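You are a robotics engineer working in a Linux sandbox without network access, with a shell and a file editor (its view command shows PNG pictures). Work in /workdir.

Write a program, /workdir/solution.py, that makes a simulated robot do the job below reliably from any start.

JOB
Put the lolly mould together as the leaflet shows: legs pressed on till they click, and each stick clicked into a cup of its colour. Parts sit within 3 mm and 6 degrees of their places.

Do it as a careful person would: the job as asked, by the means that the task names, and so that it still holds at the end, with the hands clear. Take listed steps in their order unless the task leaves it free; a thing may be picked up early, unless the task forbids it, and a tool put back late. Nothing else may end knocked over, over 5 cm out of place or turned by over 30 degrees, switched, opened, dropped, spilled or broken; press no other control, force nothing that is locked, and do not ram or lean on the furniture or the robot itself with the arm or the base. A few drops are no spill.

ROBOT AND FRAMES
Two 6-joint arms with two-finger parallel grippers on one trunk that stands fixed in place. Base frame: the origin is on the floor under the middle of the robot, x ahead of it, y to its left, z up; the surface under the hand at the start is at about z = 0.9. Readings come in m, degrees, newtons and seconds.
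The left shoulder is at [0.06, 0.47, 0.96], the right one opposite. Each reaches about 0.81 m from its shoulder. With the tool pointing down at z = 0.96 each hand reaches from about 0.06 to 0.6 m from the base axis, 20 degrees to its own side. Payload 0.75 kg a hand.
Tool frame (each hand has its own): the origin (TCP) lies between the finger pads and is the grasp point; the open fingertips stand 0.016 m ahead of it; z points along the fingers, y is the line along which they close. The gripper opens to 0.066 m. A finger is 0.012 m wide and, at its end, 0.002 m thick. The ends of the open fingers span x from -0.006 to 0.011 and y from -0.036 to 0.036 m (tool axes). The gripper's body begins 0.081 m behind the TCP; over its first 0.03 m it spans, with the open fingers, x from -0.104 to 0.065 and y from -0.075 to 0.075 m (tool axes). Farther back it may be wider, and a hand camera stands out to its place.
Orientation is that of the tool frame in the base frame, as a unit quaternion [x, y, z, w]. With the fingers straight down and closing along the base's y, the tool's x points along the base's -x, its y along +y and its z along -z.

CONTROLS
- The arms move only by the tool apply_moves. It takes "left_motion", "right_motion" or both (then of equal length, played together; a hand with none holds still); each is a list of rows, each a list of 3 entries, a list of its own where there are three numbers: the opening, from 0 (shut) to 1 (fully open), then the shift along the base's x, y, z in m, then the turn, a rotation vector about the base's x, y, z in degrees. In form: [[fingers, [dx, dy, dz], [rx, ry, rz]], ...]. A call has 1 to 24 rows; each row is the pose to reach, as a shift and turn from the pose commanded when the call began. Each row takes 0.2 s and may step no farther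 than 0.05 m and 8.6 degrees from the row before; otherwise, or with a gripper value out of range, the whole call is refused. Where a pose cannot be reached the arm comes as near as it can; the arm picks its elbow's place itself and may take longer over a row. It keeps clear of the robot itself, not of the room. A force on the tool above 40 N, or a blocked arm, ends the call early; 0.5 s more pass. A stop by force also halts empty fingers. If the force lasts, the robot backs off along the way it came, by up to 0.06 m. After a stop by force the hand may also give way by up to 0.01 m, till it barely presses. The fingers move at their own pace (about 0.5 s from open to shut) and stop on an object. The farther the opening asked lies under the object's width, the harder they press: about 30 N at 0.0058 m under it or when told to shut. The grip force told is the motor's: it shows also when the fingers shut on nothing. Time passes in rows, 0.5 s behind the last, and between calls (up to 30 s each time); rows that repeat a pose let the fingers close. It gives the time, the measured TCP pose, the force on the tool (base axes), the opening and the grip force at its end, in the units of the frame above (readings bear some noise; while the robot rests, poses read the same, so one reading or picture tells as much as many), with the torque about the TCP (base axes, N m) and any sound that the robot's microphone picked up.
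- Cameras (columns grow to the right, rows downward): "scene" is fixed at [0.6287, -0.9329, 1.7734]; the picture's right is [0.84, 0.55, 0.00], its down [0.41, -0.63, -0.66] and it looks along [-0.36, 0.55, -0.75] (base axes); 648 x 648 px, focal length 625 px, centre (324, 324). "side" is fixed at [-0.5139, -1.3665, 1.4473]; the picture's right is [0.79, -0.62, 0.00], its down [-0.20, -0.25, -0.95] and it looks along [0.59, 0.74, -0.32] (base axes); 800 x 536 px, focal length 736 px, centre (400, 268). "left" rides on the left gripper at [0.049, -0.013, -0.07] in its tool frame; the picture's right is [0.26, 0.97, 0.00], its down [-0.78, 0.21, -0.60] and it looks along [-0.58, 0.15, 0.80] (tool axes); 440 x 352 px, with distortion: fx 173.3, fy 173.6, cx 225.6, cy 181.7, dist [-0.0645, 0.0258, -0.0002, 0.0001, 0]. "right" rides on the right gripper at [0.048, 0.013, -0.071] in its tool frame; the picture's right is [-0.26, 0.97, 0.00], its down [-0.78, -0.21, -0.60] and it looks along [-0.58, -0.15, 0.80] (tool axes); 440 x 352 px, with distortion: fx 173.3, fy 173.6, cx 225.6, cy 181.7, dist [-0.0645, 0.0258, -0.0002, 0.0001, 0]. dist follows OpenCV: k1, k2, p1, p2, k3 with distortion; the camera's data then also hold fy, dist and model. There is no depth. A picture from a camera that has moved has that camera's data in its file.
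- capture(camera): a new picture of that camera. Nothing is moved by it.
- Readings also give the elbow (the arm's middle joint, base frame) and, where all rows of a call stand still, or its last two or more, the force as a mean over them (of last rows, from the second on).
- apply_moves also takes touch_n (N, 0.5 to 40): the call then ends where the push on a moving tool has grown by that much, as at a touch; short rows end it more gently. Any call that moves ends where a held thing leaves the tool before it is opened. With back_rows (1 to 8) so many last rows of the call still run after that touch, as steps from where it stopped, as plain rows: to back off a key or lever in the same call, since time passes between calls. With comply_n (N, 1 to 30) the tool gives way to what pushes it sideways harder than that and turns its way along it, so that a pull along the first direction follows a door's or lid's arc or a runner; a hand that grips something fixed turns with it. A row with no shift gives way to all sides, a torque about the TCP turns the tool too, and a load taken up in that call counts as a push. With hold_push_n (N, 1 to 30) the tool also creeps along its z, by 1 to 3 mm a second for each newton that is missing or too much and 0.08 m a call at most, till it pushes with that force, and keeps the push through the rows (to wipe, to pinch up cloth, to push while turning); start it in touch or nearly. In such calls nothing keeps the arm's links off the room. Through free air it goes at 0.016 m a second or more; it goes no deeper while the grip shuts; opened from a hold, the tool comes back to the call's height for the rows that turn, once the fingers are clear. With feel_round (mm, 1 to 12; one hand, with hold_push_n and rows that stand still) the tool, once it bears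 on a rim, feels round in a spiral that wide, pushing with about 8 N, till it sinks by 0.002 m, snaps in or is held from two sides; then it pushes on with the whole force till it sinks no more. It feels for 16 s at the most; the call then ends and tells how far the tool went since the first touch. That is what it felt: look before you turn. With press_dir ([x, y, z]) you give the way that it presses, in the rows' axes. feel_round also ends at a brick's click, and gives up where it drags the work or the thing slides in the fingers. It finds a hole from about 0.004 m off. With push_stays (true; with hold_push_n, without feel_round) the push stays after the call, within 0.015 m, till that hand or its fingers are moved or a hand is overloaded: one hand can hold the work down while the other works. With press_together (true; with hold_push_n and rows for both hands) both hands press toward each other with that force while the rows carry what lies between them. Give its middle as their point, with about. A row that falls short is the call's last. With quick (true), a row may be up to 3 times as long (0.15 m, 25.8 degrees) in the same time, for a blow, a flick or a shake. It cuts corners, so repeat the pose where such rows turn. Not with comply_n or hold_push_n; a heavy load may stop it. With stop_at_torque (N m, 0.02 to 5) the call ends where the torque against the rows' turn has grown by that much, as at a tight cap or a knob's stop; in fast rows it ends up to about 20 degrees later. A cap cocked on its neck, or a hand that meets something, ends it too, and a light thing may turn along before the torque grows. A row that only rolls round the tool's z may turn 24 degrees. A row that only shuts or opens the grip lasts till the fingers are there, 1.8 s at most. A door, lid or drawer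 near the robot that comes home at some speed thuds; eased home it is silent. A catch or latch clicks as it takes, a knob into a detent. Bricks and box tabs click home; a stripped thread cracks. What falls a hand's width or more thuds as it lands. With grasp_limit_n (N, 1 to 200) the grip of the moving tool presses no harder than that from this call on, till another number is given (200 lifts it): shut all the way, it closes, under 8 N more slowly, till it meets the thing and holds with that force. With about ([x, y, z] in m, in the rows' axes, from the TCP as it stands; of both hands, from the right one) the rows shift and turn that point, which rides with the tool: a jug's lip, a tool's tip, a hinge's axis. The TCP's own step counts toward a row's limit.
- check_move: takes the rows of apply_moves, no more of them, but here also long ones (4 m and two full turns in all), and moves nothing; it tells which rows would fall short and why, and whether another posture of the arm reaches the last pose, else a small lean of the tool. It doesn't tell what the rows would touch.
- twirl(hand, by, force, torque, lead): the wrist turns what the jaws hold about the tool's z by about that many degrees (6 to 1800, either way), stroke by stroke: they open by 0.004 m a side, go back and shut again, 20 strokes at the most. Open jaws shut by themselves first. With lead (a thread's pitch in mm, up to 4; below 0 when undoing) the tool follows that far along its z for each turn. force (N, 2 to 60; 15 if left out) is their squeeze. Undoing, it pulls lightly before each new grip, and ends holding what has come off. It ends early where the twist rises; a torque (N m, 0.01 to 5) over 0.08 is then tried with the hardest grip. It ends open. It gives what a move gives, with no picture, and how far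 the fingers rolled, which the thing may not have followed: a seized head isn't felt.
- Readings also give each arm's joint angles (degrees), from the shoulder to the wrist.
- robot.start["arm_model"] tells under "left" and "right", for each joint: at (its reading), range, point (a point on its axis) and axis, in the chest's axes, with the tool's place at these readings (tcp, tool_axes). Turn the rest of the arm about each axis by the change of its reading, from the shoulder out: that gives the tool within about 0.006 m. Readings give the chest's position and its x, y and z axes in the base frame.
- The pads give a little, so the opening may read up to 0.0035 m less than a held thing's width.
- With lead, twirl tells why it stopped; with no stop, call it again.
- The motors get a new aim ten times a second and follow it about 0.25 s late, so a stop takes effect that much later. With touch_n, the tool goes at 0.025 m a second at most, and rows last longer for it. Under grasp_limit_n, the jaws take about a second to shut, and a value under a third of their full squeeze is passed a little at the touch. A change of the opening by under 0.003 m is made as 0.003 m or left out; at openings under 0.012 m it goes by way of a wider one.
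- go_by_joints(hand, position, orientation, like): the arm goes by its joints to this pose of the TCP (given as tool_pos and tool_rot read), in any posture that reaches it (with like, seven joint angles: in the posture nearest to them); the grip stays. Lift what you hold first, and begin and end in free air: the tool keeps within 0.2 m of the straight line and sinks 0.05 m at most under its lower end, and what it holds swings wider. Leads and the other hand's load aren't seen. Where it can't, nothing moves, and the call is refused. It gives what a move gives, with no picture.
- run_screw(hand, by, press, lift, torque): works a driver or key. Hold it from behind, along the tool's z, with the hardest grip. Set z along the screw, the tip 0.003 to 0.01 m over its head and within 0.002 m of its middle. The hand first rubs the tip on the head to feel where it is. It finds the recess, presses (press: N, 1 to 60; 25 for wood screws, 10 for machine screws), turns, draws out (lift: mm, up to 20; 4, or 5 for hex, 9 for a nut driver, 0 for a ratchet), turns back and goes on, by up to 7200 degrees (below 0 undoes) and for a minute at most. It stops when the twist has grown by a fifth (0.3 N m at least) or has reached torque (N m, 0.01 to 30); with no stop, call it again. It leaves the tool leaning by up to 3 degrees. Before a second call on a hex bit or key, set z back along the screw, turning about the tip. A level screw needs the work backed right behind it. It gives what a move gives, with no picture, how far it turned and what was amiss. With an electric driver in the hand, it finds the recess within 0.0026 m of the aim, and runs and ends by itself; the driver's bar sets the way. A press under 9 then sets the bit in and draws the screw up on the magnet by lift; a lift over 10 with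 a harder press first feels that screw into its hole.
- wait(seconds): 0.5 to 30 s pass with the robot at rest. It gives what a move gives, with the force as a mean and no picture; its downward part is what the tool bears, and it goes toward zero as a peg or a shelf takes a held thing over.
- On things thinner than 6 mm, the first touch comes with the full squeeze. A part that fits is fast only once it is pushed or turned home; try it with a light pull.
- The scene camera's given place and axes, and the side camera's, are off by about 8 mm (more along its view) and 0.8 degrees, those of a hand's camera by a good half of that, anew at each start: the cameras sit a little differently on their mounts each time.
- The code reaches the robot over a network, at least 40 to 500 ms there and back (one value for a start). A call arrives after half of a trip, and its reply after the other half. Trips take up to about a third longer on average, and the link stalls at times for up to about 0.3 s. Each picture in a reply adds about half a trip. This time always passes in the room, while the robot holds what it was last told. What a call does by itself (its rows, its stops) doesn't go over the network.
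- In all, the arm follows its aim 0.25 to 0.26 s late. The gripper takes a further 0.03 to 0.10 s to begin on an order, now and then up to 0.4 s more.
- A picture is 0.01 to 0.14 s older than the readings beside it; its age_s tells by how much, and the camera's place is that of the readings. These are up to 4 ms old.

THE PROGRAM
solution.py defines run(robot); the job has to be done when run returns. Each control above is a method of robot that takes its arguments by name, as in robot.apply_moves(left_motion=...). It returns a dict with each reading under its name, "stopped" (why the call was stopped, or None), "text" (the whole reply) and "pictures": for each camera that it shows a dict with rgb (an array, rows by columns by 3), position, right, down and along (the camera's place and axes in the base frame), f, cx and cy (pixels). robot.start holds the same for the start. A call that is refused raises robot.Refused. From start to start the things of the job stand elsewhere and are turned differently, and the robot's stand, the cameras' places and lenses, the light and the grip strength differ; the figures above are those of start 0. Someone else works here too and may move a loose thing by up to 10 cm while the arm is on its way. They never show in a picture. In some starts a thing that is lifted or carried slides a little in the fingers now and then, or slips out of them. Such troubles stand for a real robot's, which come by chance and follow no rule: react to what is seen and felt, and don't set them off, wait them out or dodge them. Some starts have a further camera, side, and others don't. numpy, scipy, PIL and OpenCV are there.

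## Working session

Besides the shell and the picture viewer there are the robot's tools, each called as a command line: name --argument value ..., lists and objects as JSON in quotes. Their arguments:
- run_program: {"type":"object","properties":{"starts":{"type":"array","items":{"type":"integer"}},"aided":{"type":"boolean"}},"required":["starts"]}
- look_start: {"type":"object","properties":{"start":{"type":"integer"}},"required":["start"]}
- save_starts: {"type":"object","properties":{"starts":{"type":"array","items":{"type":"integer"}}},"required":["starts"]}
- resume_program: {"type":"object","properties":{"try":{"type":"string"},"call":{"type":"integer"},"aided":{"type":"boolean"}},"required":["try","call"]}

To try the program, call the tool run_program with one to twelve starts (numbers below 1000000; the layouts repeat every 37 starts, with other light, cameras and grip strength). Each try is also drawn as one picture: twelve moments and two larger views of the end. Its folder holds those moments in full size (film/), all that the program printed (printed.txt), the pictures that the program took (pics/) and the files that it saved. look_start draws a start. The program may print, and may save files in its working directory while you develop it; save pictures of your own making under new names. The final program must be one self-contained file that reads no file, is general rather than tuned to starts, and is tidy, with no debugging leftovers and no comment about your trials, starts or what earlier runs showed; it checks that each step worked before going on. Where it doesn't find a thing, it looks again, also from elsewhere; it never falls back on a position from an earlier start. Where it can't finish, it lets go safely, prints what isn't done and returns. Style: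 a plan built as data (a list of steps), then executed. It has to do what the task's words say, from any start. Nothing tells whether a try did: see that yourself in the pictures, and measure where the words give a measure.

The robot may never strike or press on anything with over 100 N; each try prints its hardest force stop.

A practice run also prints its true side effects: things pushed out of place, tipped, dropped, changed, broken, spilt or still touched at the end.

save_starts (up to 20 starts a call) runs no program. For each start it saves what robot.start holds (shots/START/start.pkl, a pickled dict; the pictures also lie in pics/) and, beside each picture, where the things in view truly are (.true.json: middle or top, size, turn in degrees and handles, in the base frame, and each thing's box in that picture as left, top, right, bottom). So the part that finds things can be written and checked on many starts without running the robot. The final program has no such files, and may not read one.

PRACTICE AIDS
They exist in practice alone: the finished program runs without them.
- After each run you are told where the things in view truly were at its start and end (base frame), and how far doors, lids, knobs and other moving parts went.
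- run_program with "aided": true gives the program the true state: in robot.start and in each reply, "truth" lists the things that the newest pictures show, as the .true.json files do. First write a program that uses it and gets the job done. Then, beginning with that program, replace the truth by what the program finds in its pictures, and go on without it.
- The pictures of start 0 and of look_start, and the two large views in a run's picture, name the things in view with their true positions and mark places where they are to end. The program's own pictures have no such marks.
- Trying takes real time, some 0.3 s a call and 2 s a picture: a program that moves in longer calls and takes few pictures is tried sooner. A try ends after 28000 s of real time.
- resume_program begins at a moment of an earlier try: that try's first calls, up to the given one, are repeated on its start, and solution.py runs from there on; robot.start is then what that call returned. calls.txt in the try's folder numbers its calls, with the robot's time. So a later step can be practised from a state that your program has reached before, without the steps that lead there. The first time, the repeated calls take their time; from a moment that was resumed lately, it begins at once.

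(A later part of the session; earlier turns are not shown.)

```bash
cd /workdir/dev; cat src/j_routes.py src/k_work.py
```

```text
# ---------------------------------------------------------------- grips and routes

SLACK = 7 * MM                          # between each open finger and the part
APPROACH = 45 * MM                      # the last, straight piece of the way to a grip
LIFT = 28 * MM                          # a part is lifted straight up by this much
OVERHEAD = 95 * MM                      # and by this much to pass over the others


class Grip:
    """A way to hold a part: the tool's pose in the part's frame, with its copies round a round part."""

    def __init__(self, kind, tool, width, cost=0.0, seats=True):
        self.spins = np.array([at(yaw=spin * DEG) for spin in range(0, 360, 360 if kind == "bar" else 15)])
        self.tool, self.tools, self.width, self.cost, self.seats = tool, self.spins @ tool, width, cost, seats
        self.span = min(width + 2 * SLACK, FULL_GAP)


def grips(kind, leans, width, height, x=0, heading=0, best=32, cost=0.0, seats=True):
    return [Grip(kind, at(x * MM, 0, height * MM) @ leaning(heading * DEG, lean * DEG) @ at(*-PINCH), width * MM,
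                 cost + min(((lean - best) / 18) ** 2, 4 + abs(lean) / 30), seats) for lean in leans]


UPRIGHT, SIDEWAYS = (10, 22, 32, 42, 50, 57), (-68, -58, 66, 74, 90, -90)
GRIPS = {
    "leg": grips("leg", UPRIGHT + SIDEWAYS, 18, 70),
    "cup": grips("cup", UPRIGHT + SIDEWAYS, 36, 73),
    "stick": (grips("stick", UPRIGHT, 15, 83) + grips("stick", SIDEWAYS[:4], 15, 83, cost=3)
              + grips("stick", (50, 60, 70, 85, 107, -107), 38.8, 53.8, best=60, seats=False)
              + grips("stick", (75, 90, 107, 125, -90, -107, -125), 6.4, 28, best=100, cost=1, seats=False)),
    # Across its middle, or by an end with one finger in the last hole.
    "bar": (grips("bar", (0, 15, 25, 35, 45), 48, 5, 0, 180, best=25) + grips("bar", (28, 34, 40), 48, 5, 44, 180, best=25, cost=3)
            + [grip for x, heading in product((-143.3, 143.3), (-90, 90))
               for grip in grips("bar", (-12, 0, 12, 24), 35.4, 8.5, x, heading, best=5, seats=False)]),
}
PASSED_ON = ("stick", "bar")            # the parts that have room for both hands

# Where a part may be set down on its way, in the kit's frame (mm).
STANDING_SPOTS = ([(115, 0, KIT_PLATE), (150, 0, KIT_PLATE), (186, 60, KIT_TOP), (186, 90, KIT_TOP), (175, -52, 0), (225, -45, 0)]
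                  + list(product((240, 280, 320, 360), (-25, 5, 45, 85, 125), (0,))))
LYING_SPOTS = [(135, 0, KIT_PLATE), (280, -15, 0), (330, -15, 0), (270, 60, 0)]
BAR_SPOTS = [(0, 0, KIT_BED), (50, 0, KIT_BED), (400, -40, 0)]


class Route:
    """The first leg of a part's way to its seat: which arm takes it and how, and where it then goes."""

    def __init__(self, cost=np.inf, arm=None, grip=None, spin=None, then=None, spot=None):
        self.cost, self.arm, self.grip, self.spin, self.then, self.spot = cost, arm, grip, spin, then, spot


def best_of(routes):
    return min(routes, key=lambda route: route.cost, default=Route())


class Planner:
    """Finds how a part can get to its seat: directly, from hand to hand, or by way of a free spot."""

    def __init__(self, world, part, support, seat, seating, leeway):
        self.world, self.part, self.support, self.seat, self.seating = world, part, support, seat, seating
        self.room = world.room(part, world.left.tool, world.right.tool)
        self.leeway = leeway        # whether to make do with less room and reach to spare
        self.handover = lru_cache(maxsize=None)(self.handover)
        self.relays = lru_cache(maxsize=None)(self.relays)

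    @cached_property
    def seat_costs(self):
        costs = {grip: grip.cost + self.fitting(grip)[0] for grip in GRIPS[self.part.kind] if grip.seats}
        return {grip: cost for grip, cost in costs.items() if cost < np.inf}

    def vagueness(self, grip, spin):
        """How uncertain the seat's place will be, as the right hand's camera sees it just before the part goes in."""
        world, (height, _) = self.world, self.seating.halts[-1]
        place = raised(self.seat, height * MM) @ spin
        camera = SimpleNamespace(pose=place @ grip.tool @ world.right.camera.local)
        moved = (self.part, place), (hand_with(grip.width), place @ grip.tool)
        screens = [SimpleNamespace(**vars(body), pose=T) for body, T in moved] + [world.stand, *world.seated]
        info = np.diag(spread(1, 4) ** -2)
        for body in {world.stand, self.support, self.support.parent or world.stand}:
            gains = Outline(world.right.lens, camera, body, screens).gains() @ adjoint(pose(t=self.seat[:3, 3]))
            info = info + gains.T @ gains / 0.5 ** 2 / np.sqrt(max(1, len(gains) / 12))
        return np.sqrt(np.linalg.inv(info).diagonal()[3:5].sum())

    def fitting(self, grip):
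        """As station, for the seat."""
        def unseen(spin):
            return min(12, (self.vagueness(grip, spin) / (self.seating.vague * MM)) ** 2) if self.seating.vague else 0
        return self.station(self.world.right, grip, self.seat, self.seating.halts[0][0] * MM, extra=unseen)

    def station(self, arm, grip, place, rise=LIFT, limit=np.inf, extra=lambda spin: 0):
        """The cost of taking or leaving the part at a place with a grip, and the index of the grip's best copy."""
        tools = place @ grip.tools
        stages = np.array([raised(tools, 4 * MM), backed(tools, APPROACH), raised(tools, rise)])
        angles, margin = arm.chain.solve(stages)
        costs = strain(angles, margin + self.leeway * 5 * DEG).max(0) + 3 * (arm.chain.solve(raised(tools, OVERHEAD))[1] < 0)
        for setback in self.world.setbacks:
            costs = costs + 5 * (np.linalg.norm((tools - setback)[:, :3] * [1, 1, 1, 15], axis=(1, 2)) < 0.4)

        def crowded(i):
            cost = 0
            for k in range(3):
                cost = max(cost, crowding(self.room.arm_gap(arm, stages[k, i], grip.span, angles[k, i]), leeway=self.leeway * 5 * MM))
                if cost == np.inf:
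                    return cost
            return cost + extra(grip.spins[i])
        return cheapest(np.where(costs < limit, costs, np.inf), crowded, 24)

    def pick(self, arm, onward, place, then):
        """The best grip for an arm at a place, given what each grip costs from there on."""
        best = Route()
        for grip in sorted(onward, key=onward.get):
            cost, i = self.station(arm, grip, place, limit=best.cost - onward[grip])
            if cost + onward[grip] < best.cost:
                best = Route(cost + onward[grip], arm, grip, grip.spins[i], then)
        return best

    def handover(self, given):
        """For the left hand's grip: the cost, the part's pose in the air, and the right hand's grip with its spin."""
        world, part = self.world, self.part
        giver = Room([(hand_with(given.width + SLACK), given.tool)])
        takes = [(cost + crowding(giver.gap(hand_with(grip.span), spin @ grip.tool, False), 20 * MM), grip, spin)
                 for grip, cost in self.seat_costs.items() for spin in grip.spins]
        takes = sorted((take for take in takes if take[0] < np.inf), key=lambda take: take[0])[:16]
        if not takes:
            return np.inf, None, None, None
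        tilts = [pose(rot([a * DEG, b * DEG, 0])) for a, b in ((0, 0), (20, 0), (-20, 0), (0, 20), (0, -20), (-40, 0), (-30, -25))]
        options = list(product(world.kit.pose[0, 3] + np.array([0.03, 0.08]), (-0.07, 0, 0.07), (0.07, 0.11, 0.15),
                               tilts[:1] if part.kind == "bar" else tilts, range(0, 360, 15)))
        places = np.array([at(x, y, TABLE + z) @ tilt @ at(yaw=yaw * DEG) for x, y, z, tilt, yaw in options])
        left_angles, margin = world.left.chain.solve(np.array([places @ given.tool, backed(places @ given.tool, APPROACH)]))
        costs = strain(left_angles, margin).max(0) + 10 * (places[:, 2, 3] - TABLE) + 4 * (1 - places[:, 2, 2])
        order = np.argsort(costs)[:500]
        tools = places[order, None] @ np.array([spin @ grip.tool for _, grip, spin in takes])
        angles, margin = world.right.chain.solve(np.array([tools, backed(tools, APPROACH)]))
        costs = strain(angles, margin).max(0) + costs[order, None] + [cost for cost, _, _ in takes]
        which, costs = costs.argmin(1), costs.min(1)

        def crowded(i):
            place, j = places[order[i]], which[i]
            return crowding(min(self.room.gap(part, place), self.room.arm_gap(world.right, tools[i, j], FULL_GAP, angles[0, i, j]),
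                                self.room.arm_gap(world.left, place @ given.tool, FULL_GAP, left_angles[0, order[i]])), 35 * MM)
        cost, i = cheapest(costs, crowded, 80)
        return (np.inf, None, None, None) if i is None else (cost, places[order[i]], *takes[which[i]][1:])

    def onward(self, place):
        """The best route from a place that does without setting the part down."""
        route = self.pick(self.world.right, self.seat_costs, place, "seat")
        if route.cost > 4 and self.part.kind in PASSED_ON:
            reached = [grip for grip in GRIPS[self.part.kind]
                       if not grip.seats and self.station(self.world.left, grip, place)[0] < np.inf]
            costs = {grip: 4 + grip.cost + self.handover(grip)[0] for grip in reached}
            route = best_of([route, self.pick(self.world.left, costs, place, "hand over")])
        return route

    def spots(self, upright):
        """Free places to set the part down, each with a cost for the risk that it tips or rolls off."""
        kit, kind = self.world.kit.pose, self.part.kind
        if kind == "bar":
            spots = [(1.0, at(x * MM, y * MM, z * MM)) for x, y, z in BAR_SPOTS if upright]
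        elif upright:
            spots = [(0.0, at(x * MM, KIT_ROWS[kind] * MM, KIT_SOCKET * MM)) for x in KIT_SLOTS[-2:] if kind == "cup"]
            spots += [(1 + max(0, -y / 20), at(x * MM, y * MM, z * MM)) for x, y, z in STANDING_SPOTS if kind != "stick"]
        else:
            spots = [(1.0, at(x * MM, y * MM, z * MM, yaw * DEG) @ lying(kind)[0])
                     for x, y, z in LYING_SPOTS for yaw in range(0, 360, 45)]
        others = self.world.room(self.part, self.world.left.tool, self.world.right.tool, self.world.kit)
        wanted = (12 if kind == "bar" else 30) * MM
        spots = [(cost + crowding(others.gap(self.part, kit @ spot, False), wanted), kit @ spot) for cost, spot in spots]
        return sorted((spot for spot in spots if spot[0] < np.inf), key=lambda spot: spot[0])

    def relays(self, upright):
        """The free spots, each with the cost of going on from it."""
        return sorted(((cost + self.onward(spot).cost, spot) for cost, spot in self.spots(upright)), key=lambda spot: spot[0])

    def set_down(self, arm, grip_costs, spots):
        """The best grip and spot for an arm to leave the part."""
        best = Route()
        for cost, spot in spots:
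            if cost + min(grip_costs.values()) < best.cost:
                route = self.pick(arm, {grip: cost + extra for grip, extra in grip_costs.items()}, spot, "set down")
                if route.cost < best.cost:
                    best, route.spot = route, spot @ route.spin
        return best

    def from_rest(self):
        """The best route for the part from where it is."""
        place = self.part.pose
        best = self.onward(place)
        for upright, arm in product((True, False), self.world.arms):
            if best.cost > (7 if upright and self.part.kind != "bar" else 25) and self.spots(upright):
                picks = {grip: self.station(arm, grip, place) for grip in GRIPS[self.part.kind]}
                costs = {grip: 4 + grip.cost + cost for grip, (cost, _) in picks.items() if cost < np.inf}
                route = self.set_down(arm, costs, self.relays(upright)) if costs else Route()
                if route.cost < best.cost:
                    best, route.spin = route, route.grip.spins[picks[route.grip][1]]
        return best

    def from_hand(self, arm):
        """The best route for the part as an arm holds it."""
        grip, best = arm.hold, Route()
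        if arm is self.world.right and grip.seats:
            cost, i = self.fitting(grip)
            best = best if i is None else Route(cost, arm, grip, grip.spins[i], "seat")
        elif arm is self.world.left and self.part.kind in PASSED_ON:
            best = Route(self.handover(grip)[0], arm, grip, None, "hand over")
        for upright in (True, False):
            if best.cost == np.inf:
                best = self.set_down(arm, {grip: 0}, self.relays(upright))
        return best


# ---------------------------------------------------------------- handling parts

class Hands:
    """Taking, passing on and putting down."""

    def __init__(self, world):
        self.world = world
        self.doubted = None     # a part that has had its look from close by, and is trusted if the next one fails too
        self.aim = np.eye(4)    # the tool pose at which a part was last to be taken or left

    def above_ground(self, arm, T):
        """The tool pose T, raised as far as it takes to keep the fingertips off the ground."""
        lowest = carry(T, hand_with(max(arm.gap, arm.opening)).points)[:, 2].min()
        return raised(T, max(0, self.world.ground(T[:3, 3]) + 2 * MM - lowest))

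    def sight(self, arm, part):
        """Makes sure of a part that the hand is about to take. One that was just found anew may stay unseen."""
        view = self.world.look(arm, part)
        trusted = part is self.doubted and (not part.colour or self.world.colouring(view, arm, part)[1] > 0.75)
        if not view.fits[part] and view.fits[part].count > 24 and not trusted:
            self.doubted = part
            if part is not self.world.other(arm).held:
                self.world.lose(part)
            raise Failed(f"the {part} is not where it was")

    def close_on(self, arm, part, grip, spin):
        """Brings the open fingers round a part and shuts them."""
        def goal():
            return self.above_ground(arm, part.pose @ spin @ grip.tool)
        arm.opening = grip.span
        self.world.travel(arm, backed(goal(), APPROACH))
        for _ in range(3):
            self.sight(arm, part)
            if arm.miss(backed(goal(), APPROACH)) < 9 * MM:
                break
            self.world.travel(arm, backed(goal(), APPROACH))
        self.doubted = None
        if arm.miss(backed(goal(), APPROACH)) > 3 * MM:
            arm.glide(backed(goal(), 0.7 * APPROACH), goal())
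        else:
            arm.glide(goal())
        arm.settle(goal(), 3 * MM)
        arm.grip(0)
        if not max(grip.width - 6 * MM, 1.5 * MM) < arm.gap < grip.width + 3 * MM:
            self.let_go(arm, grip)
            part.loosen(spread(2, 2))
            raise Failed(f"the fingers missed the {part}")

    def attach(self, arm, part, grip, spin):
        """Notes that the hand has the part, centred between the fingers and flat against them."""
        local = inverse(arm.tool.pose) @ part.pose @ spin
        pinch = carry(grip.tool, PINCH)
        pivot = carry(local, pinch) * [1, 0, 1]
        R = turn_onto(local[:3, :3] @ grip.tool[:3, 1], np.eye(3)[1]) @ local[:3, :3]
        part.put(arm.tool, pose(R, pivot - R @ pinch), spread([1.5, 3, 1.5], [2.5, 0.6, 2.5]), pivot)
        arm.held, arm.hold = part, grip

    def let_go(self, arm, grip):
        arm.held = None
        arm.grip(grip.span)
        arm.glide(backed(arm.tool.pose, APPROACH), pace=15 * MM)

    def take(self, arm, part, grip, spin):
        self.aim = part.pose @ spin @ grip.tool
        self.world.make_way(arm, self.aim)
        self.close_on(arm, part, grip, spin)
        self.attach(arm, part, grip, spin)
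        arm.glide(raised(arm.tool.pose, LIFT), pace=9 * MM)

    def check_hold(self, arm, *parts):
        """Looks at the held part and some others; gives the picture. A part that has slid far needs a new plan."""
        view = self.world.look(arm, *parts)
        part, grip = arm.held, arm.hold
        actual = inverse(part.local)
        pinch, planned = carry(actual, PINCH), carry(grip.tool, PINCH)
        tilt = angle_between(actual[2, :3], grip.tool[2, :3])
        if np.linalg.norm(pinch - planned) > 9 * MM or tilt > 10 * DEG:
            arm.hold = Grip(part.kind, actual, grip.width, seats=grip.seats)
            raise Failed(f"the {part} has slid in the fingers")
        return view

    def hand_over(self, planner):
        left, right = self.world.arms
        part, given = left.held, left.hold
        _, place, grip, spin = planner.handover(given)
        self.world.make_way(left, place @ given.tool)
        self.world.travel(left, place @ inverse(part.local))
        self.check_hold(left)
        self.close_on(right, part, grip, spin)
        self.attach(right, part, grip, spin)
        self.let_go(left, given)
        self.world.park(left)

    def line_up(self, arm, target, height, tolerance, look):
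        """Holds the part at a height (mm) over its place, till it is seen to be within a tolerance (mm) of that."""
        part = arm.held
        look()
        for attempt in range(6):
            beside, above, tilt = part.off(target())
            if max(beside + 0.01 * tilt, (abs(above - height * MM) - 2 * MM) / 2) < tolerance * MM * (1 + attempt / 6):
                break
            arm.glide(carrying(arm, target(), height), pace=8 * MM)
            if beside > 6 * MM:
                look()

    def set_down(self, arm, spot):
        part, self.aim = arm.held, spot @ arm.hold.tool
        self.world.make_way(arm, self.aim)
        self.world.travel(arm, carrying(arm, spot, 30))
        for attempt in range(3):
            if attempt:
                arm.glide(carrying(arm, spot, 30))
            self.line_up(arm, lambda: spot, 30, 3, lambda: self.check_hold(arm))
            goal = self.above_ground(arm, carrying(arm, spot, -1))
            arm.glide(raised(goal, 14 * MM), goal, pace=7 * MM)
            arm.settle(goal, 3 * MM)
            if arm.tool.pose[2, 3] - goal[2, 3] < 8 * MM:
                break
        part.put(None, at(*(part.pose - spot)[:2, 3]) @ spot, spread([1, 1, 5], [3, 3, 0.5]))
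        self.let_go(arm, arm.hold)

    def lay_off(self, arm):
        """Lowers the held part as far as there is room, and lets go."""
        room = self.world.room(arm.tool, arm.held)
        lowered = (raised(arm.tool.pose, -drop) for drop in np.arange(0, 1, 3 * MM))
        with suppress(Failed):
            arm.glide(next(T for T in lowered if room.arm_gap(arm, T, arm.gap, arm.angles, arm.held) < 5 * MM), pace=6 * MM)
        self.world.lose(arm.held)
        with suppress(Failed):
            self.let_go(arm, arm.hold)

    def sort_out(self):
        """After a trouble: notes what has slipped out, and gets each hand clear of what it was at."""
        for arm in self.world.arms:
            if arm.held:
                arm.held, part = None, arm.held
                arm.grip(0)
                if arm.gap > 1.5 * MM:
                    arm.held = part
                else:
                    self.world.lose(part)
            if not arm.held and arm.opening == 0:
                self.let_go(arm, arm.hold)


def carrying(arm, place, height):
    """The tool's pose with the held part at a height (mm) over a place."""
    return raised(place, height * MM) @ inverse(arm.held.local)
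```

```bash
cd /workdir/dev; cat src/a_base.py src/c_models.py src/g_arm.py
```

```text
"""Puts the lolly mould together: two legs, the holder bar, six cups, six sticks.

Everything is located by fitting the parts' outlines to the hand cameras' pictures. One filter
holds the parts' poses together with the errors of the arms and cameras. Parts that the right hand
cannot reach are brought to it by the left hand.
"""
from contextlib import suppress
from functools import cached_property, lru_cache
from itertools import accumulate, product
from types import SimpleNamespace

import cv2
import numpy as np
from scipy.ndimage import binary_fill_holes
from scipy.spatial import ConvexHull
from scipy.spatial.transform import Rotation

MM = 1e-3
DEG = np.pi / 180
TABLE = 0.9
UP = np.array([0.0, 0.0, 1.0])
HANDS = ("left", "right")


class Failed(Exception):
    """A step did not work out; the text says why."""


# ---------------------------------------------------------------- poses (4 x 4 matrices)

def pose(R=np.eye(3), t=(0, 0, 0)):
    T = np.eye(4)
    T[:3, :3] = R
    T[:3, 3] = t
    return T


def rot(vector):
    return cv2.Rodrigues(np.asarray(vector, float).reshape(3, 1))[0]


def turns(axis, angles):
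    """Rotations about one axis by an array of angles."""
    K, angles = np.cross(np.eye(3), axis), np.asarray(angles)[..., None, None]
    return np.eye(3) + np.sin(angles) * K + (1 - np.cos(angles)) * K @ K


def rotvec(R):
    return Rotation.from_matrix(R[:3, :3]).as_rotvec()


def at(x=0.0, y=0.0, z=0.0, yaw=0.0):
    return pose(rot([0, 0, yaw]), (x, y, z))


def shifted(T, shift):
    return pose(T[:3, :3], T[:3, 3] + shift)


def inverse(T):
    return pose(T[:3, :3].T, -T[:3, :3].T @ T[:3, 3])


def carry(T, points):
    return np.asarray(points) @ T[:3, :3].T + T[:3, 3]


def nudge(T, d):
    """T turned by d[:3] and shifted by d[3:], both in its own axes."""
    return T @ pose(rot(d[:3]), d[3:])


def unit(v):
    return v / np.maximum(np.linalg.norm(v, axis=-1, keepdims=True), 1e-12)


def adjoint(T):
    """Maps a small motion in T's own axes to one about the base frame's origin."""
    R = T[:3, :3]
    return np.block([[R, np.zeros((3, 3))], [np.cross(T[:3, 3], R.T).T, R]])


def turn_onto(a, b):
    """The shortest rotation that takes direction a to direction b."""
    axis = np.cross(a, b)
    return rot(unit(axis) * np.arctan2(np.linalg.norm(axis), a @ b))


def angle_between(a, b):
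    return np.arctan2(np.linalg.norm(np.cross(a, b)), a @ b)


def yaw_of(T):
    return np.arctan2(T[1, 0], T[0, 0])


def stride(A, B, length, angle):
    """The way from pose A to pose B, measured in steps of this length and angle."""
    step = inverse(A) @ B
    return max(np.linalg.norm(step[:3, 3]) / length, np.linalg.norm(rotvec(step)) / angle)


def blend(A, B, s):
    """The pose that lies the share s of the way from A to B."""
    turn = rotvec(B[:3, :3] @ A[:3, :3].T)
    return pose(rot(turn * s) @ A[:3, :3], A[:3, 3] + s * (B[:3, 3] - A[:3, 3]))


# ---------------------------------------------------------------- the things (mm)
# Round parts have their origin at the middle of their lower end, the long ones at the middle of
# their underside with x along them. The kit's origin lies under the bar's bed, y away from the robot.

COLOURS = ("pink", "yellow", "teal")
CUP_HOLES = (-110, -66, -22, 22, 66, 110)
PEGS = (-146, 146)
KIT_SLOTS = (-150, -90, -30, 30, 90, 150)
KIT_ROWS = {"stick": 61, "cup": 121}
KIT_LEGS = ((-190.5, -3), (190.5, -3))
KIT_TOP, KIT_PLATE, KIT_SOCKET, KIT_BED = 21, 6, 4, 14
STAND_FLOOR, PEG_TOP, SHOULDER, BAR_TOP, COLLAR, CUP_TOP, PLUG, DISC = 3, 17, 82.5, 10, 63, 78, 46.3, 52.4

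PROFILES = {
    "cup": [(0, 0), (7, 0), (10.1, 3.6), (14.7, 59.8), (18.3, 64.6), (18.5, CUP_TOP), (0, CUP_TOP)],
    "stick": [(0, 0), (2.8, 0), (3.3, 1.5), (3.4, PLUG), (13.1, PLUG), (14.1, PLUG + 2), (14.1, DISC), (19, DISC), (19, 55.2),
              (7.1, 55.2), (7.5, 91.8), (5.3, 95), (0, 95)],
    "leg": [(0, 0), (12, 0), (12, 4.8), (9.2, 15.6), (9.1, SHOULDER), (5.1, SHOULDER), (5.1, 95.4), (3.9, 98), (0, 98)],
}


def part_shapes(kind, look=None, x=0, z=0):
    """A part at the origin, or at its place on the stand."""
    if kind != "bar":
        return [Lathe([(r, z + height) for r, height in PROFILES[kind]], (x, 0), look or "any")]
    bottom, top = (rectangle((-161, 161), (-24, 24), z + height) for height in (0, BAR_TOP))
    return ([Plate(bottom + top, CUP_HOLES, 15), Edge(top, "bright")]
            + [Edge(hole(along, 0, z + BAR_TOP, r), "bright") for row, r in ((CUP_HOLES, 16.5), (PEGS, 5.6)) for along in row])


def stand_shapes():
    rim = [box((-155, 155), (y, y + 2), (0, 12.5)) for y in (-42, 40)]
    rim += [box((x, x + 2), (-32, 32), (0, 12.5)) for x in (-164.5, 162.5)]
    pegs = [Lathe([(0, STAND_FLOOR), (4.7, STAND_FLOOR), (4.7, 14.6), (3.6, 15.8), (0, PEG_TOP)], (x, 0), "any") for x in PEGS]
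    return rim + pegs + [box((-158, 158), (-36, 36), (0, STAND_FLOOR)), Edge(rounded(165, 42.5, 14, 12.9), "white")]


def kit_shapes():
    block, plate = rectangle((-210, 210), (31, 153), KIT_TOP), rectangle((-210, 210), (-31, 31), KIT_PLATE)
    return ([box((-210, 210), (31, 153), (0, KIT_TOP)), box((-210, 210), (-31, 31), (0, KIT_PLATE)),
             Edge(block[1:] + block[:1], "grey", "far", False), Edge(plate[3:] + plate[:3], "grey", "far", False),
             Edge(block[:2], "bright", "near", False)]
            + [box((x - 4, x + 4), (-28, 28), (KIT_PLATE, KIT_BED)) for x in (-80, 80)]
            + [box((x - 4, x + 4), (y - 4, y + 4), (KIT_PLATE, PEG_TOP)) for x, y in KIT_LEGS]
            + [Edge(hole(x, KIT_ROWS[kind], KIT_TOP, r), "bright") for x in KIT_SLOTS for kind, r in (("cup", 13), ("stick", 3.5))])


def surrounding_shapes():
    """The leaflet's board, which leans back to the right of the kit, and the kitchenware behind; in the kit's frame."""
    return [Block([(x, y, z) for x in (630, 1070) for y, z in ((-15, 0), (200, 0), (125, 270), (160, 270))], 25),
            box((-200, 700), (275, 450), (0, 115))]


class Lines:
    """Straight pieces of outline (start, end, outward direction), as on the fingers."""
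    look, points = "dark", Edge.points

    def __init__(self, pieces):
        self.pieces = np.array(pieces, float) * MM

    def outline(self, eye, step):
        rows = []
        for start, end, out in self.pieces:
            count = max(3, int(np.linalg.norm(end - start) / step))
            s = (np.arange(count) + 0.5) / count
            rows.append(np.hstack([start + np.outer(s, end - start), np.tile(np.r_[unit(end - start), out], (count, 1))]))
        return np.vstack(rows)


# One finger, its y counted from the face that grips.
FINGER = dict(tip=(9, 0.07, 15.5), toe=(-0.9, -0.18, 14.9), tip_back=(9, 0.44, 15.5), knee=(20, 4, -39),
              knee_back=(19.8, 22.7, -37.2), heel=(-24.7, 6.16, -52.9))


def hand_shapes(gap):
    shapes = [box((-25, 25), (-79, 79), (-110, -78)), box((20, 69), (-33, 33), (-112, -66)),
              box((-108, -20), (-27, 27), (-142, -81)), box((-38, 38), (-41, 41), (-235, -108))]
    for side in (-1, 1):
        def placed(points):
            return [(x, side * (y + gap / MM / 2), z) for x, y, z in points]
        tip, toe, tip_back, knee, knee_back, heel = FINGER.values()
        shapes += [Block(placed([tip, toe, tip_back, (-1, 1.5, 15), knee, knee_back, heel, (-25, 24, -52)]), 6),
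                   Block(placed([(x, y, z) for x, z in ((21, -38), (27, -44), (27, -54), (20, -81), (-27, -81), (-27, -52))
                                 for y in (4, 25)])),
                   Lines([placed([tip_back, knee_back]) + [(1, side, 1)], placed([tip, toe]) + [(0, -side, 1)],
                          placed([toe, heel]) + [(-1, -side, 0)]])]
    return shapes



# ---------------------------------------------------------------- the arms

FULL_GAP = 66 * MM
LONGEST_ROW = 49 * MM, 8.4 * DEG
STIFFNESS = np.array([100.0, 265, 227, 50, 92, 15])     # N m per rad of each joint
PLAY = np.array([0.26, 0.15, 0.12, 0.12, 0.14, 0.26]) * DEG     # how far a joint trails its aim through friction
PLAY_PER_LOAD = np.array([0, 0.12, 0.12, 0, 0, 0]) * DEG        # and how much more for each N m that it bears
PINCH = np.array([3.5, 0, 8]) * MM                      # the point between the fingertips that meets a part's axis


class Tool(Body):
    """A gripper. It lies off its reading by errors of the joints, and by a rest that changes as it moves."""
    ERRORS = np.r_[np.full(6, 1.0 * DEG), np.full(3, 1.0 * DEG), spread(1.2, 3), np.full(3, 3 * MM)]
    REST = spread(0.5, 1.8)

    def __init__(self, estimate, chain, reading):
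        super().__init__(estimate, "tool")
        self.chain, self.errors = chain, estimate.add(len(self.ERRORS))
        estimate.reset(self.errors, np.diag(self.ERRORS ** 2))
        self.put(None, reading, self.REST)
        self.gains = self.gains_at(reading)

    def gains_at(self, reading):
        """Its motion, in its own axes, for each error: joint offsets, sag under weight, its mount, the arm's place."""
        twists = self.chain.twists(self.chain.solve(reading)[0])
        levers = (np.cross(twists[:3].T, carry(reading, [0, 0, -0.12])) + twists[3:].T)[:, 2]
        sag = (twists * levers)[:, [1, 2, 4]] / [0.5, 0.3, 0.08]
        to_own = adjoint(inverse(reading))
        return np.hstack([to_own @ twists, to_own @ sag, np.eye(6), to_own[:, 3:]])

    def moved_to(self, reading):
        step = inverse(self.anchor) @ reading
        way = np.linalg.norm(step[:3, 3]) / 0.25 + np.linalg.norm(rotvec(step)) / (60 * DEG)
        if way > 0.002:
            self.estimate.fade(self.block, np.exp(-way - 0.01), self.REST)
        self.anchor, self.gains = reading, self.gains_at(reading)

    @property
    def local(self):
        return nudge(self.anchor, self.gains @ self.estimate.mean[self.errors] + self.estimate.mean[self.block])

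    def jacobian(self):
        J = super().jacobian()
        J[:, self.errors] = J[:, self.block] @ self.gains
        return J

    def reading_for(self, T):
        """What the arm will read when the tool truly is at T."""
        reading = T
        for _ in range(2):
            error = self.gains_at(reading) @ self.estimate.mean[self.errors] + self.estimate.mean[self.block]
            reading = T @ inverse(nudge(np.eye(4), error))
        return reading


class Arm:
    """One arm with its gripper and camera. Poses are true ones unless they are called readings."""

    def __init__(self, robot, estimate, hand):
        start = robot.start
        self.robot, self.hand, self.side = robot, hand, 1 if hand == "left" else -1
        self.chain = Chain(start["arm_model"][hand], pose(np.array(start["chest axes"]).T, start["chest position"]))
        self.tool = Tool(estimate, self.chain, self.reading_in(start))
        self.camera = Body(estimate, "camera")
        picture = start["pictures"].get(hand) or robot.capture(camera=hand)["pictures"][hand]
        axes = Rotation.from_matrix(np.array([picture["right"], picture["down"], picture["along"]]).T).as_matrix()
        self.camera.put(self.tool, inverse(self.tool.anchor) @ pose(axes, picture["position"]), spread(0.35, 5))
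        self.lens = View(picture)
        self.backdrop = np.asarray(picture["rgb"])      # the brightest of its pictures, till the fingers are found in it
        self.lead, self.opening, self.gap, self.clicked = np.zeros(6), FULL_GAP, -1.0, False
        self.held, self.hold = None, None
        self.take_in(start)

    def reading_in(self, reply):
        return pose(Rotation.from_quat(reply[self.hand + "_tool_rot"]).as_matrix(), reply[self.hand + "_tool_pos"])

    def take_in(self, reply):
        self.tool.moved_to(self.reading_in(reply))
        self.angles = self.chain.solve(self.tool.anchor)[0]
        self.force = np.array(reply[self.hand + "_wrist_force"])
        if abs(reply[self.hand + "_finger_gap"] - self.gap) > 0.3 * MM:
            self.gap = reply[self.hand + "_finger_gap"]
            self.tool.reshape(hand_shapes(self.gap))

    def capture(self):
        """A new picture. The first ones also tell where the camera sits, by the open fingers in them."""
        picture = self.robot.capture(camera=self.hand)["pictures"][self.hand]
        if self.backdrop is not None and self.gap > FULL_GAP - 1.5 * MM:
            self.backdrop = np.maximum(self.backdrop, picture["rgb"])
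            if fit(View(dict(picture, rgb=self.backdrop)), self.camera, self.tool, [], 40):
                self.backdrop = None
        return View(picture)

    def send(self, aims):
        """One call that takes the joints' aims through these angles, raised by what the arm sags."""
        poses = [self.chain.placed(aim + self.chain.load(aim) / STIFFNESS)[2] for aim in [self.angles + self.lead] + aims]
        start, *poses = accumulate(poses, lambda A, B: blend(A, B, 1 / max(1, stride(A, B, *LONGEST_ROW))))
        rows = [[float(np.clip(self.opening / FULL_GAP, 0, 1)), (T[:3, 3] - start[:3, 3]).tolist(),
                 (rotvec(T[:3, :3] @ start[:3, :3].T) / DEG).tolist()] for T in poses]
        try:
            reply = self.robot.apply_moves(**{self.hand + "_motion": rows})
        except self.robot.Refused as refusal:
            raise Failed(f"a move was refused: {refusal}")
        for arm in self.pair:
            before = arm.angles
            arm.take_in(reply)
            arm.lead = arm.lead + before - arm.angles
        self.clicked |= any("heard" in line and ("snap" in line or "click" in line) for line in reply["text"].splitlines())
        self.lead = np.zeros(6) if reply["stopped"] else aims[-1] - self.angles
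        if reply["stopped"]:
            raise Failed(f"the {self.hand} arm stopped: {reply['stopped']}")
        if any(arm.held and arm.gap < 1.5 * MM for arm in self.pair):
            raise Failed("a part has slipped out of the fingers")

    def follow(self, path, free=True):
        """Goes through a list of joint angles. Each joint's aim leads it by the play that its friction makes."""
        path = [self.angles] + list(path)
        poses = [self.chain.placed(angles)[2] for angles in path]
        path = [angles for k in range(1, len(path))
                for angles in np.linspace(path[k - 1], path[k], 2 + int(stride(poses[k - 1], poses[k], 40 * MM, 6.5 * DEG)))[1:]]
        for first in range(0, len(path), 23):
            aims, last, lead = [], self.angles, self.lead
            for angles in path[first:first + 23]:
                play = PLAY + PLAY_PER_LOAD * np.abs(self.chain.load(angles))
                wanted = np.clip(0.7 * lead + 20 * (angles - last), -play, play)
                lead = lead + (wanted - lead) / max(1, np.abs(wanted - lead).max() / (1.2 * DEG))
                aims.append(angles + lead)
                last = angles
            self.send(aims + aims[-1:])
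            if free:
                self.lead = np.clip(0.4 * lead + 0.6 * self.lead, -play, play)

    def glide(self, *goals, pace=12 * MM, free=True):
        """Goes through poses in straight lines, by steps of pace. Not free: it may meet something."""
        readings = [self.tool.anchor]
        for goal in goals:
            start, end = readings[-1], self.tool.reading_for(goal)
            count = 1 + int(stride(start, end, pace, 4 * DEG))
            readings += [blend(start, end, (k + 1) / count) for k in range(count)]
        path, margin = self.chain.solve(np.array(readings[1:]))
        if margin.min() < -15 * DEG:
            raise Failed(f"a pose is out of the {self.hand} arm's reach")
        self.follow(path, free)

    def miss(self, goal):
        """How far the fingers and what they hold are from where they should be."""
        step = inverse(self.tool.pose) @ goal
        return np.linalg.norm(step[:3, 3]) + 0.05 * np.linalg.norm(rotvec(step))

    def settle(self, goal, tolerance):
        """Makes up for a miss, unless the hand rests on something."""
        for _ in range(2):
            if self.miss(goal) > tolerance and self.force[2] < 7:
                self.glide(goal)

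    def grip(self, opening):
        """Opens or shuts the fingers and waits till they rest."""
        self.opening = opening
        self.send([self.angles + self.lead] * 4)

    def press(self, newtons):
        """Pushes straight down, harder row by row."""
        force = -UP * newtons
        start, end = self.lead, self.chain.twists(self.angles).T @ np.r_[np.cross(self.tool.anchor[:3, 3], force), force] / STIFFNESS
        count = 2 + int(np.abs(end - start).max() / (1.5 * DEG))
        self.send([self.angles + start + (end - start) * min(1, (k + 1) / count) for k in range(count + 1)])
```

```bash
cd /workdir/runs; for s in 118 119 120 121 122; do echo == $s; ls 018_start$s; cat 018_start$s/printed.txt | head -40; grep -n "CHAOS\|PLAN" 018_start$s/trace.txt; done
```

```text
== 118
calls.txt
film
film.png
log.pkl
pics
printed.txt
solution.py
trace.txt
teal cup at 110 mm: the stand is not where it was
teal cup at -22 mm: a part has slipped out of the fingers
teal cup at -22 mm: the fingers missed the teal cup
teal cup at -22 mm: the teal cup is not where it was
yellow stick at 66 mm: a part has slipped out of the fingers
The mould is put together.
calls 421 robot s 962.8 real s 1893
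1:   0     0 PLAN {('bar', 0): ('stand', (np.float64(-0.02432515829177683), np.float64(-0.03501056117027986), 0.05449124788104648)), ('cup', -22): ('drop', 'left'), ('stick', 66): ('drop', 'left'), ('cup', 110): ('stand', (np.float64(-0.06786649445841997), np.float64(-0.016910433935161492), 0.13066932587533825))}
89:  74   158 !! CHAOS    stand belief moved (np.float64(-0.02432515829177683), np.float64(-0.03501056117027986), 0.05449124788104648)
165: 137   290 !! CHAOS    stand belief moved (np.float64(-0.06786649445841997), np.float64(-0.016910433935161492), 0.13066932587533825)
251: 198   424 !! CHAOS    drop teal cup [430.8 224.  993.7]
422: 334   746 !! CHAOS    drop yellow stick [ 341.8  320.6 1004.1]
== 119
calls.txt
film
film.png
log.pkl
pics
printed.txt
solution.py
trace.txt
bar at 0 mm: a part has slipped out of the fingers
bar at 0 mm: the fingers missed the bar
bar at 0 mm: the bar has slid in the fingers
bar at 0 mm: the bar does not sit in its place
yellow cup at -66 mm: a part has slipped out of the fingers
yellow cup at 66 mm: the yellow cup has slid in the fingers
yellow cup at 66 mm: the yellow cup has slid in the fingers
teal stick at 110 mm: the fingers missed the teal stick
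teal stick at 110 mm: the stand is not where it was
teal stick at -22 mm: a part has slipped out of the fingers
The mould is put together.
calls 547 robot s 1335.8 real s 2407
1:   0     0 PLAN {('bar', 0): ('drop', 'left'), ('cup', -66): ('drop', 'right'), ('stick', -22): ('drop', 'left'), ('stick', 110): ('stand', (np.float64(0.03416369526221879), np.float64(-0.021371352811439866), -0.14039385395981419))}
84:  62   153 !! CHAOS    drop bar [ 341.8  214.3 1018.6]
256: 204   488 !! CHAOS    drop yellow cup [ 461.4  -23.5 1025.8]
480: 393   957 !! CHAOS    stand belief moved (np.float64(0.03416369526221879), np.float64(-0.021371352811439866), -0.14039385395981419)
577: 475  1161 !! CHAOS    drop teal stick [396.6 255.4 968.6]
== 120
calls.txt
film
film.png
log.pkl
pics
printed.txt
solution.py
trace.txt
pink cup at -110 mm: a part has slipped out of the fingers
teal stick at -22 mm: a part has slipped out of the fingers
teal stick at -22 mm: no stick can be brought to its place
teal stick at -22 mm: no stick can be brought to its place
teal stick at -22 mm: no stick can be brought to its place
teal stick at -22 mm: no stick can be brought to its place
teal stick at -22 mm: no stick can be brought to its place
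teal stick at -22 mm: no stick can be brought to its place
teal stick at -22 mm: no stick can be brought to its place
Not done: teal stick at -22 mm
calls 591 robot s 1030.7 real s 2230
1:   0     0 PLAN {('leg', 146): ('drop', 'left'), ('cup', -110): ('drop', 'left'), ('stick', -22): ('drop', 'right')}
114:  91   180 !! CHAOS    drop pink cup [ 356.2  167.9 1033.6]
407: 328   656 !! CHAOS    drop teal stick [ 342.7   -7.7 1069.6]
== 121
calls.txt
film
film.png
log.pkl
pics
printed.txt
solution.py
trace.txt
teal cup at -22 mm: the stand is not where it was
pink stick at -110 mm: a part has slipped out of the fingers
pink stick at -110 mm: no free way for the right arm
pink stick at -110 mm: no free way for the right arm
pink stick at -110 mm: no free way for the right arm
pink stick at -110 mm: no free way for the right arm
pink stick at -110 mm: no free way for the right arm
pink stick at -110 mm: no free way for the right arm
pink stick at -110 mm: no free way for the right arm
yellow stick at -66 mm: the yellow stick is not where it was
pink stick at 22 mm: no free way for the right arm
pink stick at 22 mm: no free way for the right arm
pink stick at 22 mm: no free way for the right arm
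pink stick at 22 mm: no free way for the right arm
pink stick at 22 mm: no free way for the right arm
pink stick at 22 mm: the right arm stopped: stopped in row 2 (right hand): the force on the tool passed its limit at 43 N (the readings are from after the stop); the commanded pose is now the measured one
pink stick at 22 mm: the right arm stopped: stopped in row 4 (right hand): the force on the tool passed its limit at 46 N (the readings are from after the stop); the commanded pose is now the measured one
pink stick at 22 mm: the right arm stopped: stopped in row 4 (right hand): the force on the tool passed its limit at 40 N (the readings are from after the stop); the commanded pose is now the measured one
Not done: pink stick at -110 mm, pink stick at 22 mm
calls 410 robot s 1101.0 real s 2598
1:   0     0 PLAN {('leg', 146): ('drop', 'left'), ('cup', -66): ('drop', 'left'), ('stick', -110): ('drop', 'left'), ('cup', -22): ('stand', (np.float64(-0.01745433585272957), np.float64(0.03617357648250736), 0.1715470934064111))}
235: 184   379 !! CHAOS    stand belief moved (np.float64(-0.01745433585272957), np.float64(0.03617357648250736), 0.1715470934064111)
298: 231   487 !! CHAOS    drop pink stick [ 218.9 -121.6 1109.1]
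== 122
calls.txt
film
film.png
log.pkl
pics
printed.txt
solution.py
trace.txt
bar at 0 mm: a part has slipped out of the fingers
bar at 0 mm: no bar can be brought to its place
bar at 0 mm: no bar can be brought to its place
bar at 0 mm: no bar can be brought to its place
bar at 0 mm: no bar can be brought to its place
bar at 0 mm: no bar can be brought to its place
bar at 0 mm: no bar can be brought to its place
bar at 0 mm: no bar can be brought to its place
Not done: bar at 0 mm, pink cup at -110 mm, teal cup at 110 mm, yellow cup at -66 mm, yellow cup at 66 mm, teal cup at -22 mm, pink cup at 22 mm, pink stick at -110 mm, teal stick at 110 mm, yellow stick at -66 mm, yellow stick at 66 mm, teal stick at -22 mm, pink stick at 22 mm
calls 310 robot s 1712.5 real s 3164
1:   0     0 PLAN {('bar', 0): ('drop', 'right'), ('cup', -22): ('drop', 'left'), ('stick', -66): ('drop', 'left'), ('stick', 22): ('stand', (np.float64(-0.027081161238619384), np.float64(0.054702517578153205), 0.10763459458749475))}
91:  73   167 !! CHAOS    drop bar [ 473.9  -91.7 1046.4]
```

View /workdir/runs/018_start118/film.png

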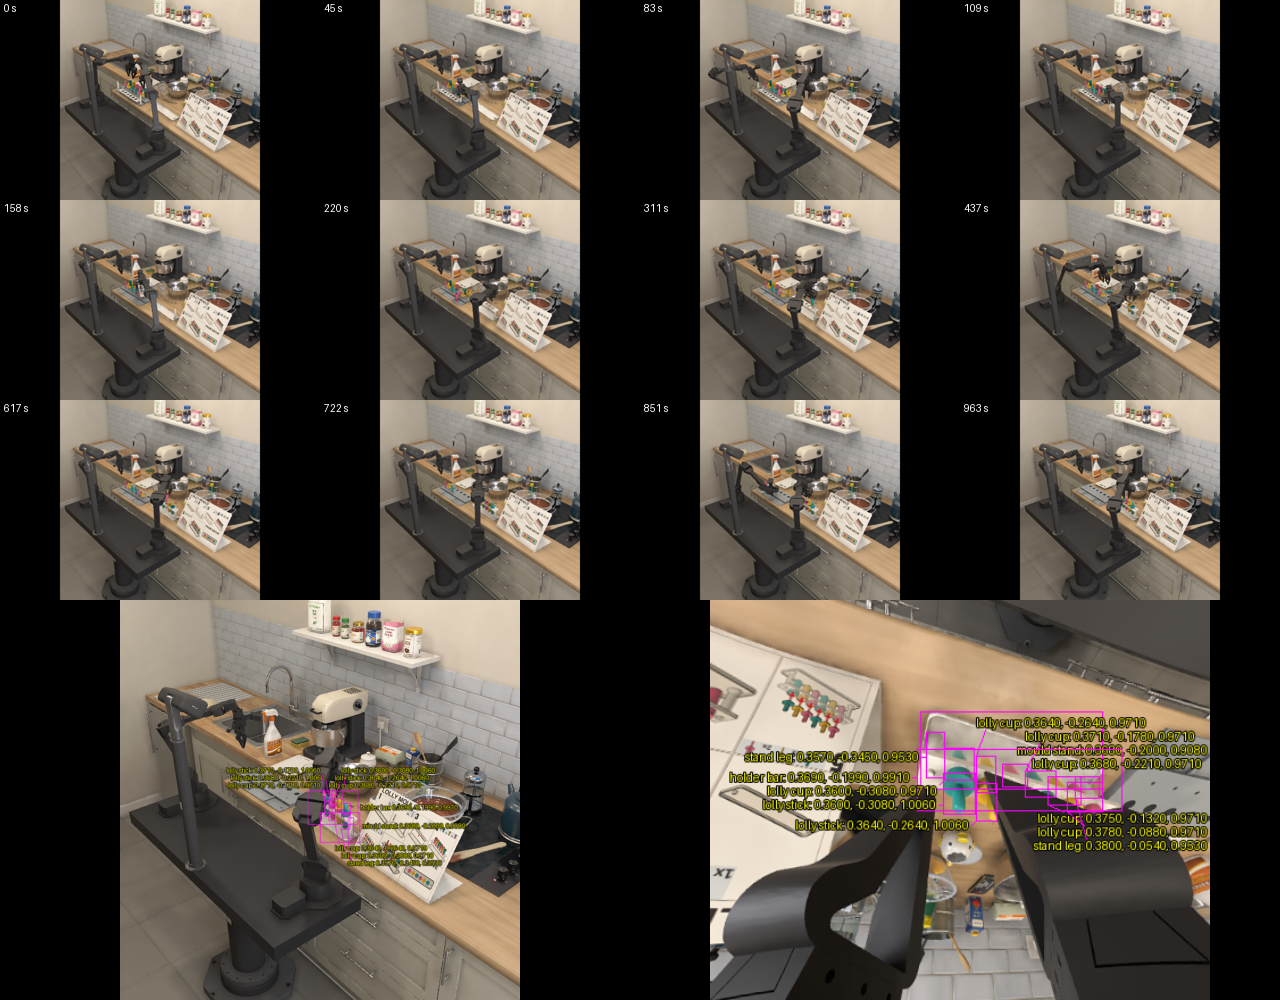

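```bash
cd /workdir/runs; sed -n 250,300p 018_start118/trace.txt | cut -c1-230; echo; sed -n 295,325p 018_start121/trace.txt | cut -c1-230; cat ../dev/show.py
```

```text
 197   420  set down [397.   83.4 903.3]
 198   424 !! CHAOS    drop teal cup [430.8 224.  993.7]
 200   430 !! FAILED a part has slipped out of the fingers
 201   431    grip l gap 0.0 F [-4.1  6.6 -1.5]
 202   433    grip l gap 49.8 F [-4.6  6.1 -1.6]
 203   434    glide l miss [-0.2  0.   2.3] [-0.2 -0.4 -0.1] F [ 0.4 -0.2 -3.4]
 203   434  inspect left [397.7  82.9 929.3]
 205   437    watch l kit 0.98/208/0.5 stand 0.76/46/1.0 bar 0.96/25/1.2 err [-1.9  0.3  0.9] [0.9 4.2 0.9] 
 205   437    search ['teal cup'] teal cup (array([ 58.5, 191.6]), array([ 0.8, -0.5,  0.1]))
 205   437    missing [] []
 205   437 FETCH teal cup at -22 mm real 906
 205   437  take left teal cup lean -90 w 36 [434.2 196.5 911.2]
 208   454    watch l kit 0.96/54/0.7 cup 0.91/78/1.8 err [ 1.5 -1.4  0.8] [-4.5 -2.2 -0.3] 
 210   456    watch l kit 1.00/55/0.9 cup 0.91/78/0.5 err [ 1.6 -1.3  0.9] [-4.6 -2.6 -0.4] 
 212   458    watch l kit 0.98/54/0.4 cup 0.96/81/0.8 err [ 1.6 -1.3  1. ] [-4.4 -2.2 -0.3] 
 213   460    glide l miss [ -6.8 -18.2  32.1] [-2.2 -3.2 -2.4] F [-2.9 -5.7 31.1]
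 214   462    grip l gap 0.0 F [-1.1  0.5  1. ]
 215   464    grip l gap 48.8 F [0.1 1.6 8.1]
 216   466    glide l miss [  2.6  16.8 -24.3] [1.5 2.6 2.1] F [-7.   9.4 -0.9]
 216   466 !! FAILED the fingers missed the teal cup
 216   466 FETCH teal cup at -22 mm real 965
 216   466  take left teal cup lean -90 w 36 [432.5 195.1 912.9]
 218   472    watch l kit 0.97/64/0.7 cup 0.00/86/1.0! err [ 1.6 -1.4  1.1] [-3.8 -2.4 -0.4] 
 218   472 !! FAILED the teal cup is not where it was
 218   472  inspect left [465.2 174.2 929.3]
 221   483    watch l kit 0.95/154/0.4 err [-1.7  0.9  0.8] [1.6 3.9 1. ] 
 221   483    search ['teal cup'] teal cup (array([  8.4, 193.3]), array([1. , 0.2, 0.1]))
 221   483    missing [] []
 221   483 FETCH teal cup at -22 mm real 994
 221   483  take left teal cup lean 90 w 36 [429.7 219.5 911.6]
 223   496    watch l kit 0.00/6/0.0! cup 0.73/103/1.2 err [-1.7  0.8  1.1] [2.9 3.9 2.4] 
 224   498    glide l miss [-1.1 -0.3  5.6] [-0.1  0.1  0.4] F [ 0.7 -2.3 13.6]
 225   500    grip l gap 37.0 F [-0.2 -0.9 13.7]
 226   502    glide l miss [-0.3  0.  -5.6] [0.1 0.2 0.2] F [ 0.1 -0.6 -4.7]
 226   502  set down [293.2 -15.6 909.3]
 230   515    watch l stand 0.78/98/2.3 bar 0.99/71/3.4 cup 0.90/122/1.4 err [1.3 0.9 1.1] [ 3.1 -2.6  3.6]  held [0.  1.6 0.5] [ 1.8 -0.2  2.4]
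 230   515    off 4.6 up 35.4 tilt 0.7 [ 2.6  3.8 35.4]
 231   517    glide l miss [-0.6  0.7 -2.1] [ 0.3 -0.1 -0.1] F [-2.7  9.8 -1.1]
 231   517    off 0.8 up 28.3 tilt 0.3 [-0.4  0.7 28.3]
 232   519    glide l miss [ 0.1 -1.   2.3] [-0.1 -0.1 -0.3] F [ 0.1 -2.4  5.1]
 233   521    grip l gap 49.8 F [-1.3  1.9  1.3]
 234   523    glide l miss [ 0.2  1.3 -1.6] [ 0.2 -0.   0.1] F [ 0.3 -0.2 -4.1]
 234   523  take right teal cup lean 42 w 36 [293.7 -17.  909.3]
 238   539    watch r stand 0.57/68/1.8! kit 0.00/7/0.0! cup 0.95/80/2.8 err [-0.3 -0.2 -3.4] [-1.2 -2.3  3.2] 
 240   541    watch r stand 0.41/64/1.2! kit 0.00/7/0.0! cup 0.94/81/0.5 err [-0.2 -0.  -3.4] [-0.8 -2.6  2.9] 
 241   544    glide r miss [-2.2 -0.3 -1.2] [-0.2  0.   0.2] F [-1.9 -4.5  1. ]
 242   545    grip r gap 37.0 F [-1.7 -3.8 -0.4]
 243   547    glide r miss [ 1.5 -1.   0.3] [ 0.2 -0.3 -0.4] F [-0.6 -0.2 -4.5]
 243   547 SEAT teal cup at -22 mm
 246   559    watch r bar 0.92/169/2.7 kit 0.98/122/1.2 stand 0.80/49/0.9 cup 0.80/102/0.7 err [ 1.5  0.1 -2.9] [1.4 4.2 3.5]  held [-0.1 -1.6  0.2] [ 4.2  0.6 -3.2]
 246   559    off 11.8 up 79.8 tilt 1.6 [-8.5  8.1 79.8]

 229   482    grip l gap 5.4 F [-0.7  0.6  0.5]
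 230   483    glide l miss [ 1.7 -0.8 -0.7] [-0.  -0.1  0.5] F [-5.8 17.7 -2.5]
 230   483  hand over
 231   487 !! CHAOS    drop pink stick [ 218.9 -121.6 1109.1]
 232   490    REPLY None ['heard: thud']
 233   495 !! FAILED a part has slipped out of the fingers
 234   496    grip l gap 0.0 F [ 1.  -1.7  2.3]
 235   498    grip l gap 19.9 F [-0.7  6.   0.9]
 236   500    glide l miss [-1.7  0.4 -4.2] [-0.1 -0.2  0.3] F [ 0.1 -2.5  2.2]
 236   500  inspect right [334.  -68.6 929.3]
 240   509    watch r kit 1.00/93/1.2 stand 0.81/77/1.6 bar 0.96/75/2.6 err [-2.7  0.8  1.4] [ 1.1 -0.3  0.5] 
 240   509    search ['pink stick'] pink stick (array([316.4,  55. ]), array([-0.8, -0.4, -0.5]))
 240   509    missing [] []
 240   509 FETCH pink stick at -110 mm real 1071
 240   509  take right pink stick lean 70 w 39 [ 394.3 -113.1  942.9]
 243   534    watch r stand 0.79/112/1.2 kit 1.00/82/1.4 stick 0.95/131/4.2 err [ 0.2 -1.   4.9] [-2.4  7.1  2.9] 
 244   537    glide r miss [ 0.2 -2.4 -2.2] [ 0.1  0.6 -0.3] F [-3.6 -4.3  1.3]
 245   538    glide r miss [ 1.8 -0.6  0.1] [ 0.2 -0.1 -0.6] F [-3.5 -6.6 -0.1]
 246   540    grip r gap 36.7 F [-2.1 -5.9 -0.2]
 247   542    glide r miss [0.1 2.  1.8] [-0.1 -0.1  0.3] F [-0.1  0.2 -5.2]
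 247   542  set down [337.2  46.9 940.9]
 248   547 !! FAILED no free way for the right arm
 249   552    grip r gap 36.7 F [ 0.5  1.1 -3.7]
 249   552 FETCH pink stick at -110 mm real 1166
 249   552  set down [323.7  76.9 940.9]
 249   552 !! FAILED no free way for the right arm
 250   572    grip r gap 36.7 F [-0.1  1.2 -2.1]
 250   572 FETCH pink stick at -110 mm real 1245
 250   572  set down [323.7  76.9 940.9]
 250   572 !! FAILED no free way for the right arm
 251   593    grip r gap 36.7 F [ 1.1  0.7 -2. ]
"show.py RUN n1 n2 ... : overlays of the estimate after these capture calls"
from lib import *
import sys
_here=os.path.dirname(os.path.abspath(__file__))
def load(run): return pickle.load(open(glob.glob(f'/workdir/runs/{run}*/log.pkl')[0],'rb'))
_h=open(_here+'/hook.py').read(); _NOW=[0,0]
exec(_h[_h.index('def _bodies'):_h.index('def _wrap')])
class Fake:
    class Refused(Exception): pass
    def __init__(s,d): s.start=d
def job_at(L,n,first=False):
    sts=[e['state'] for e in L if e['kind']=='state' and e['state']['n']>=n]; sts=[s for s in sts if s['n']==sts[0]['n']]
    job=Job(Fake(L[0]['reply'])); _restore(job,sts[0 if first else -1]); return job
def call(L,n): return next(e for e in L if e.get('n')==n)
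def overlay(L,n,s=2,crop=None,bare=False):
    e=call(L,n); h=e['kw']['camera']; p=e['reply']['pictures'][h]; W=job_at(L,n,True).world; arm=W.arms[HANDS.index(h)]
    B=[] if bare else [b for b in W.bodies() if b.drawn and b.kind!='tool']
    im=draw(View(p),arm.camera,B,W.bodies(),s=s,rgb=p['rgb'])
    if crop: im=im[int(crop[1]*s):int(crop[3]*s),int(crop[0]*s):int(crop[2]*s)].copy()
    cv2.putText(im,str(n),(4,16),0,.55,(255,255,255),2); return im
if __name__=='__main__':
    kw=dict(a.split('=') for a in sys.argv[2:] if '=' in a); L=load(sys.argv[1])
    ims=[overlay(L,int(n),float(kw.get('s',1.6)),eval(kw.get('crop','None')),'bare' in kw) for n in sys.argv[2:] if '=' not in n]
    cv2.imwrite('/workdir/v/a.png',tile(ims,int(kw.get('c',2))))
```

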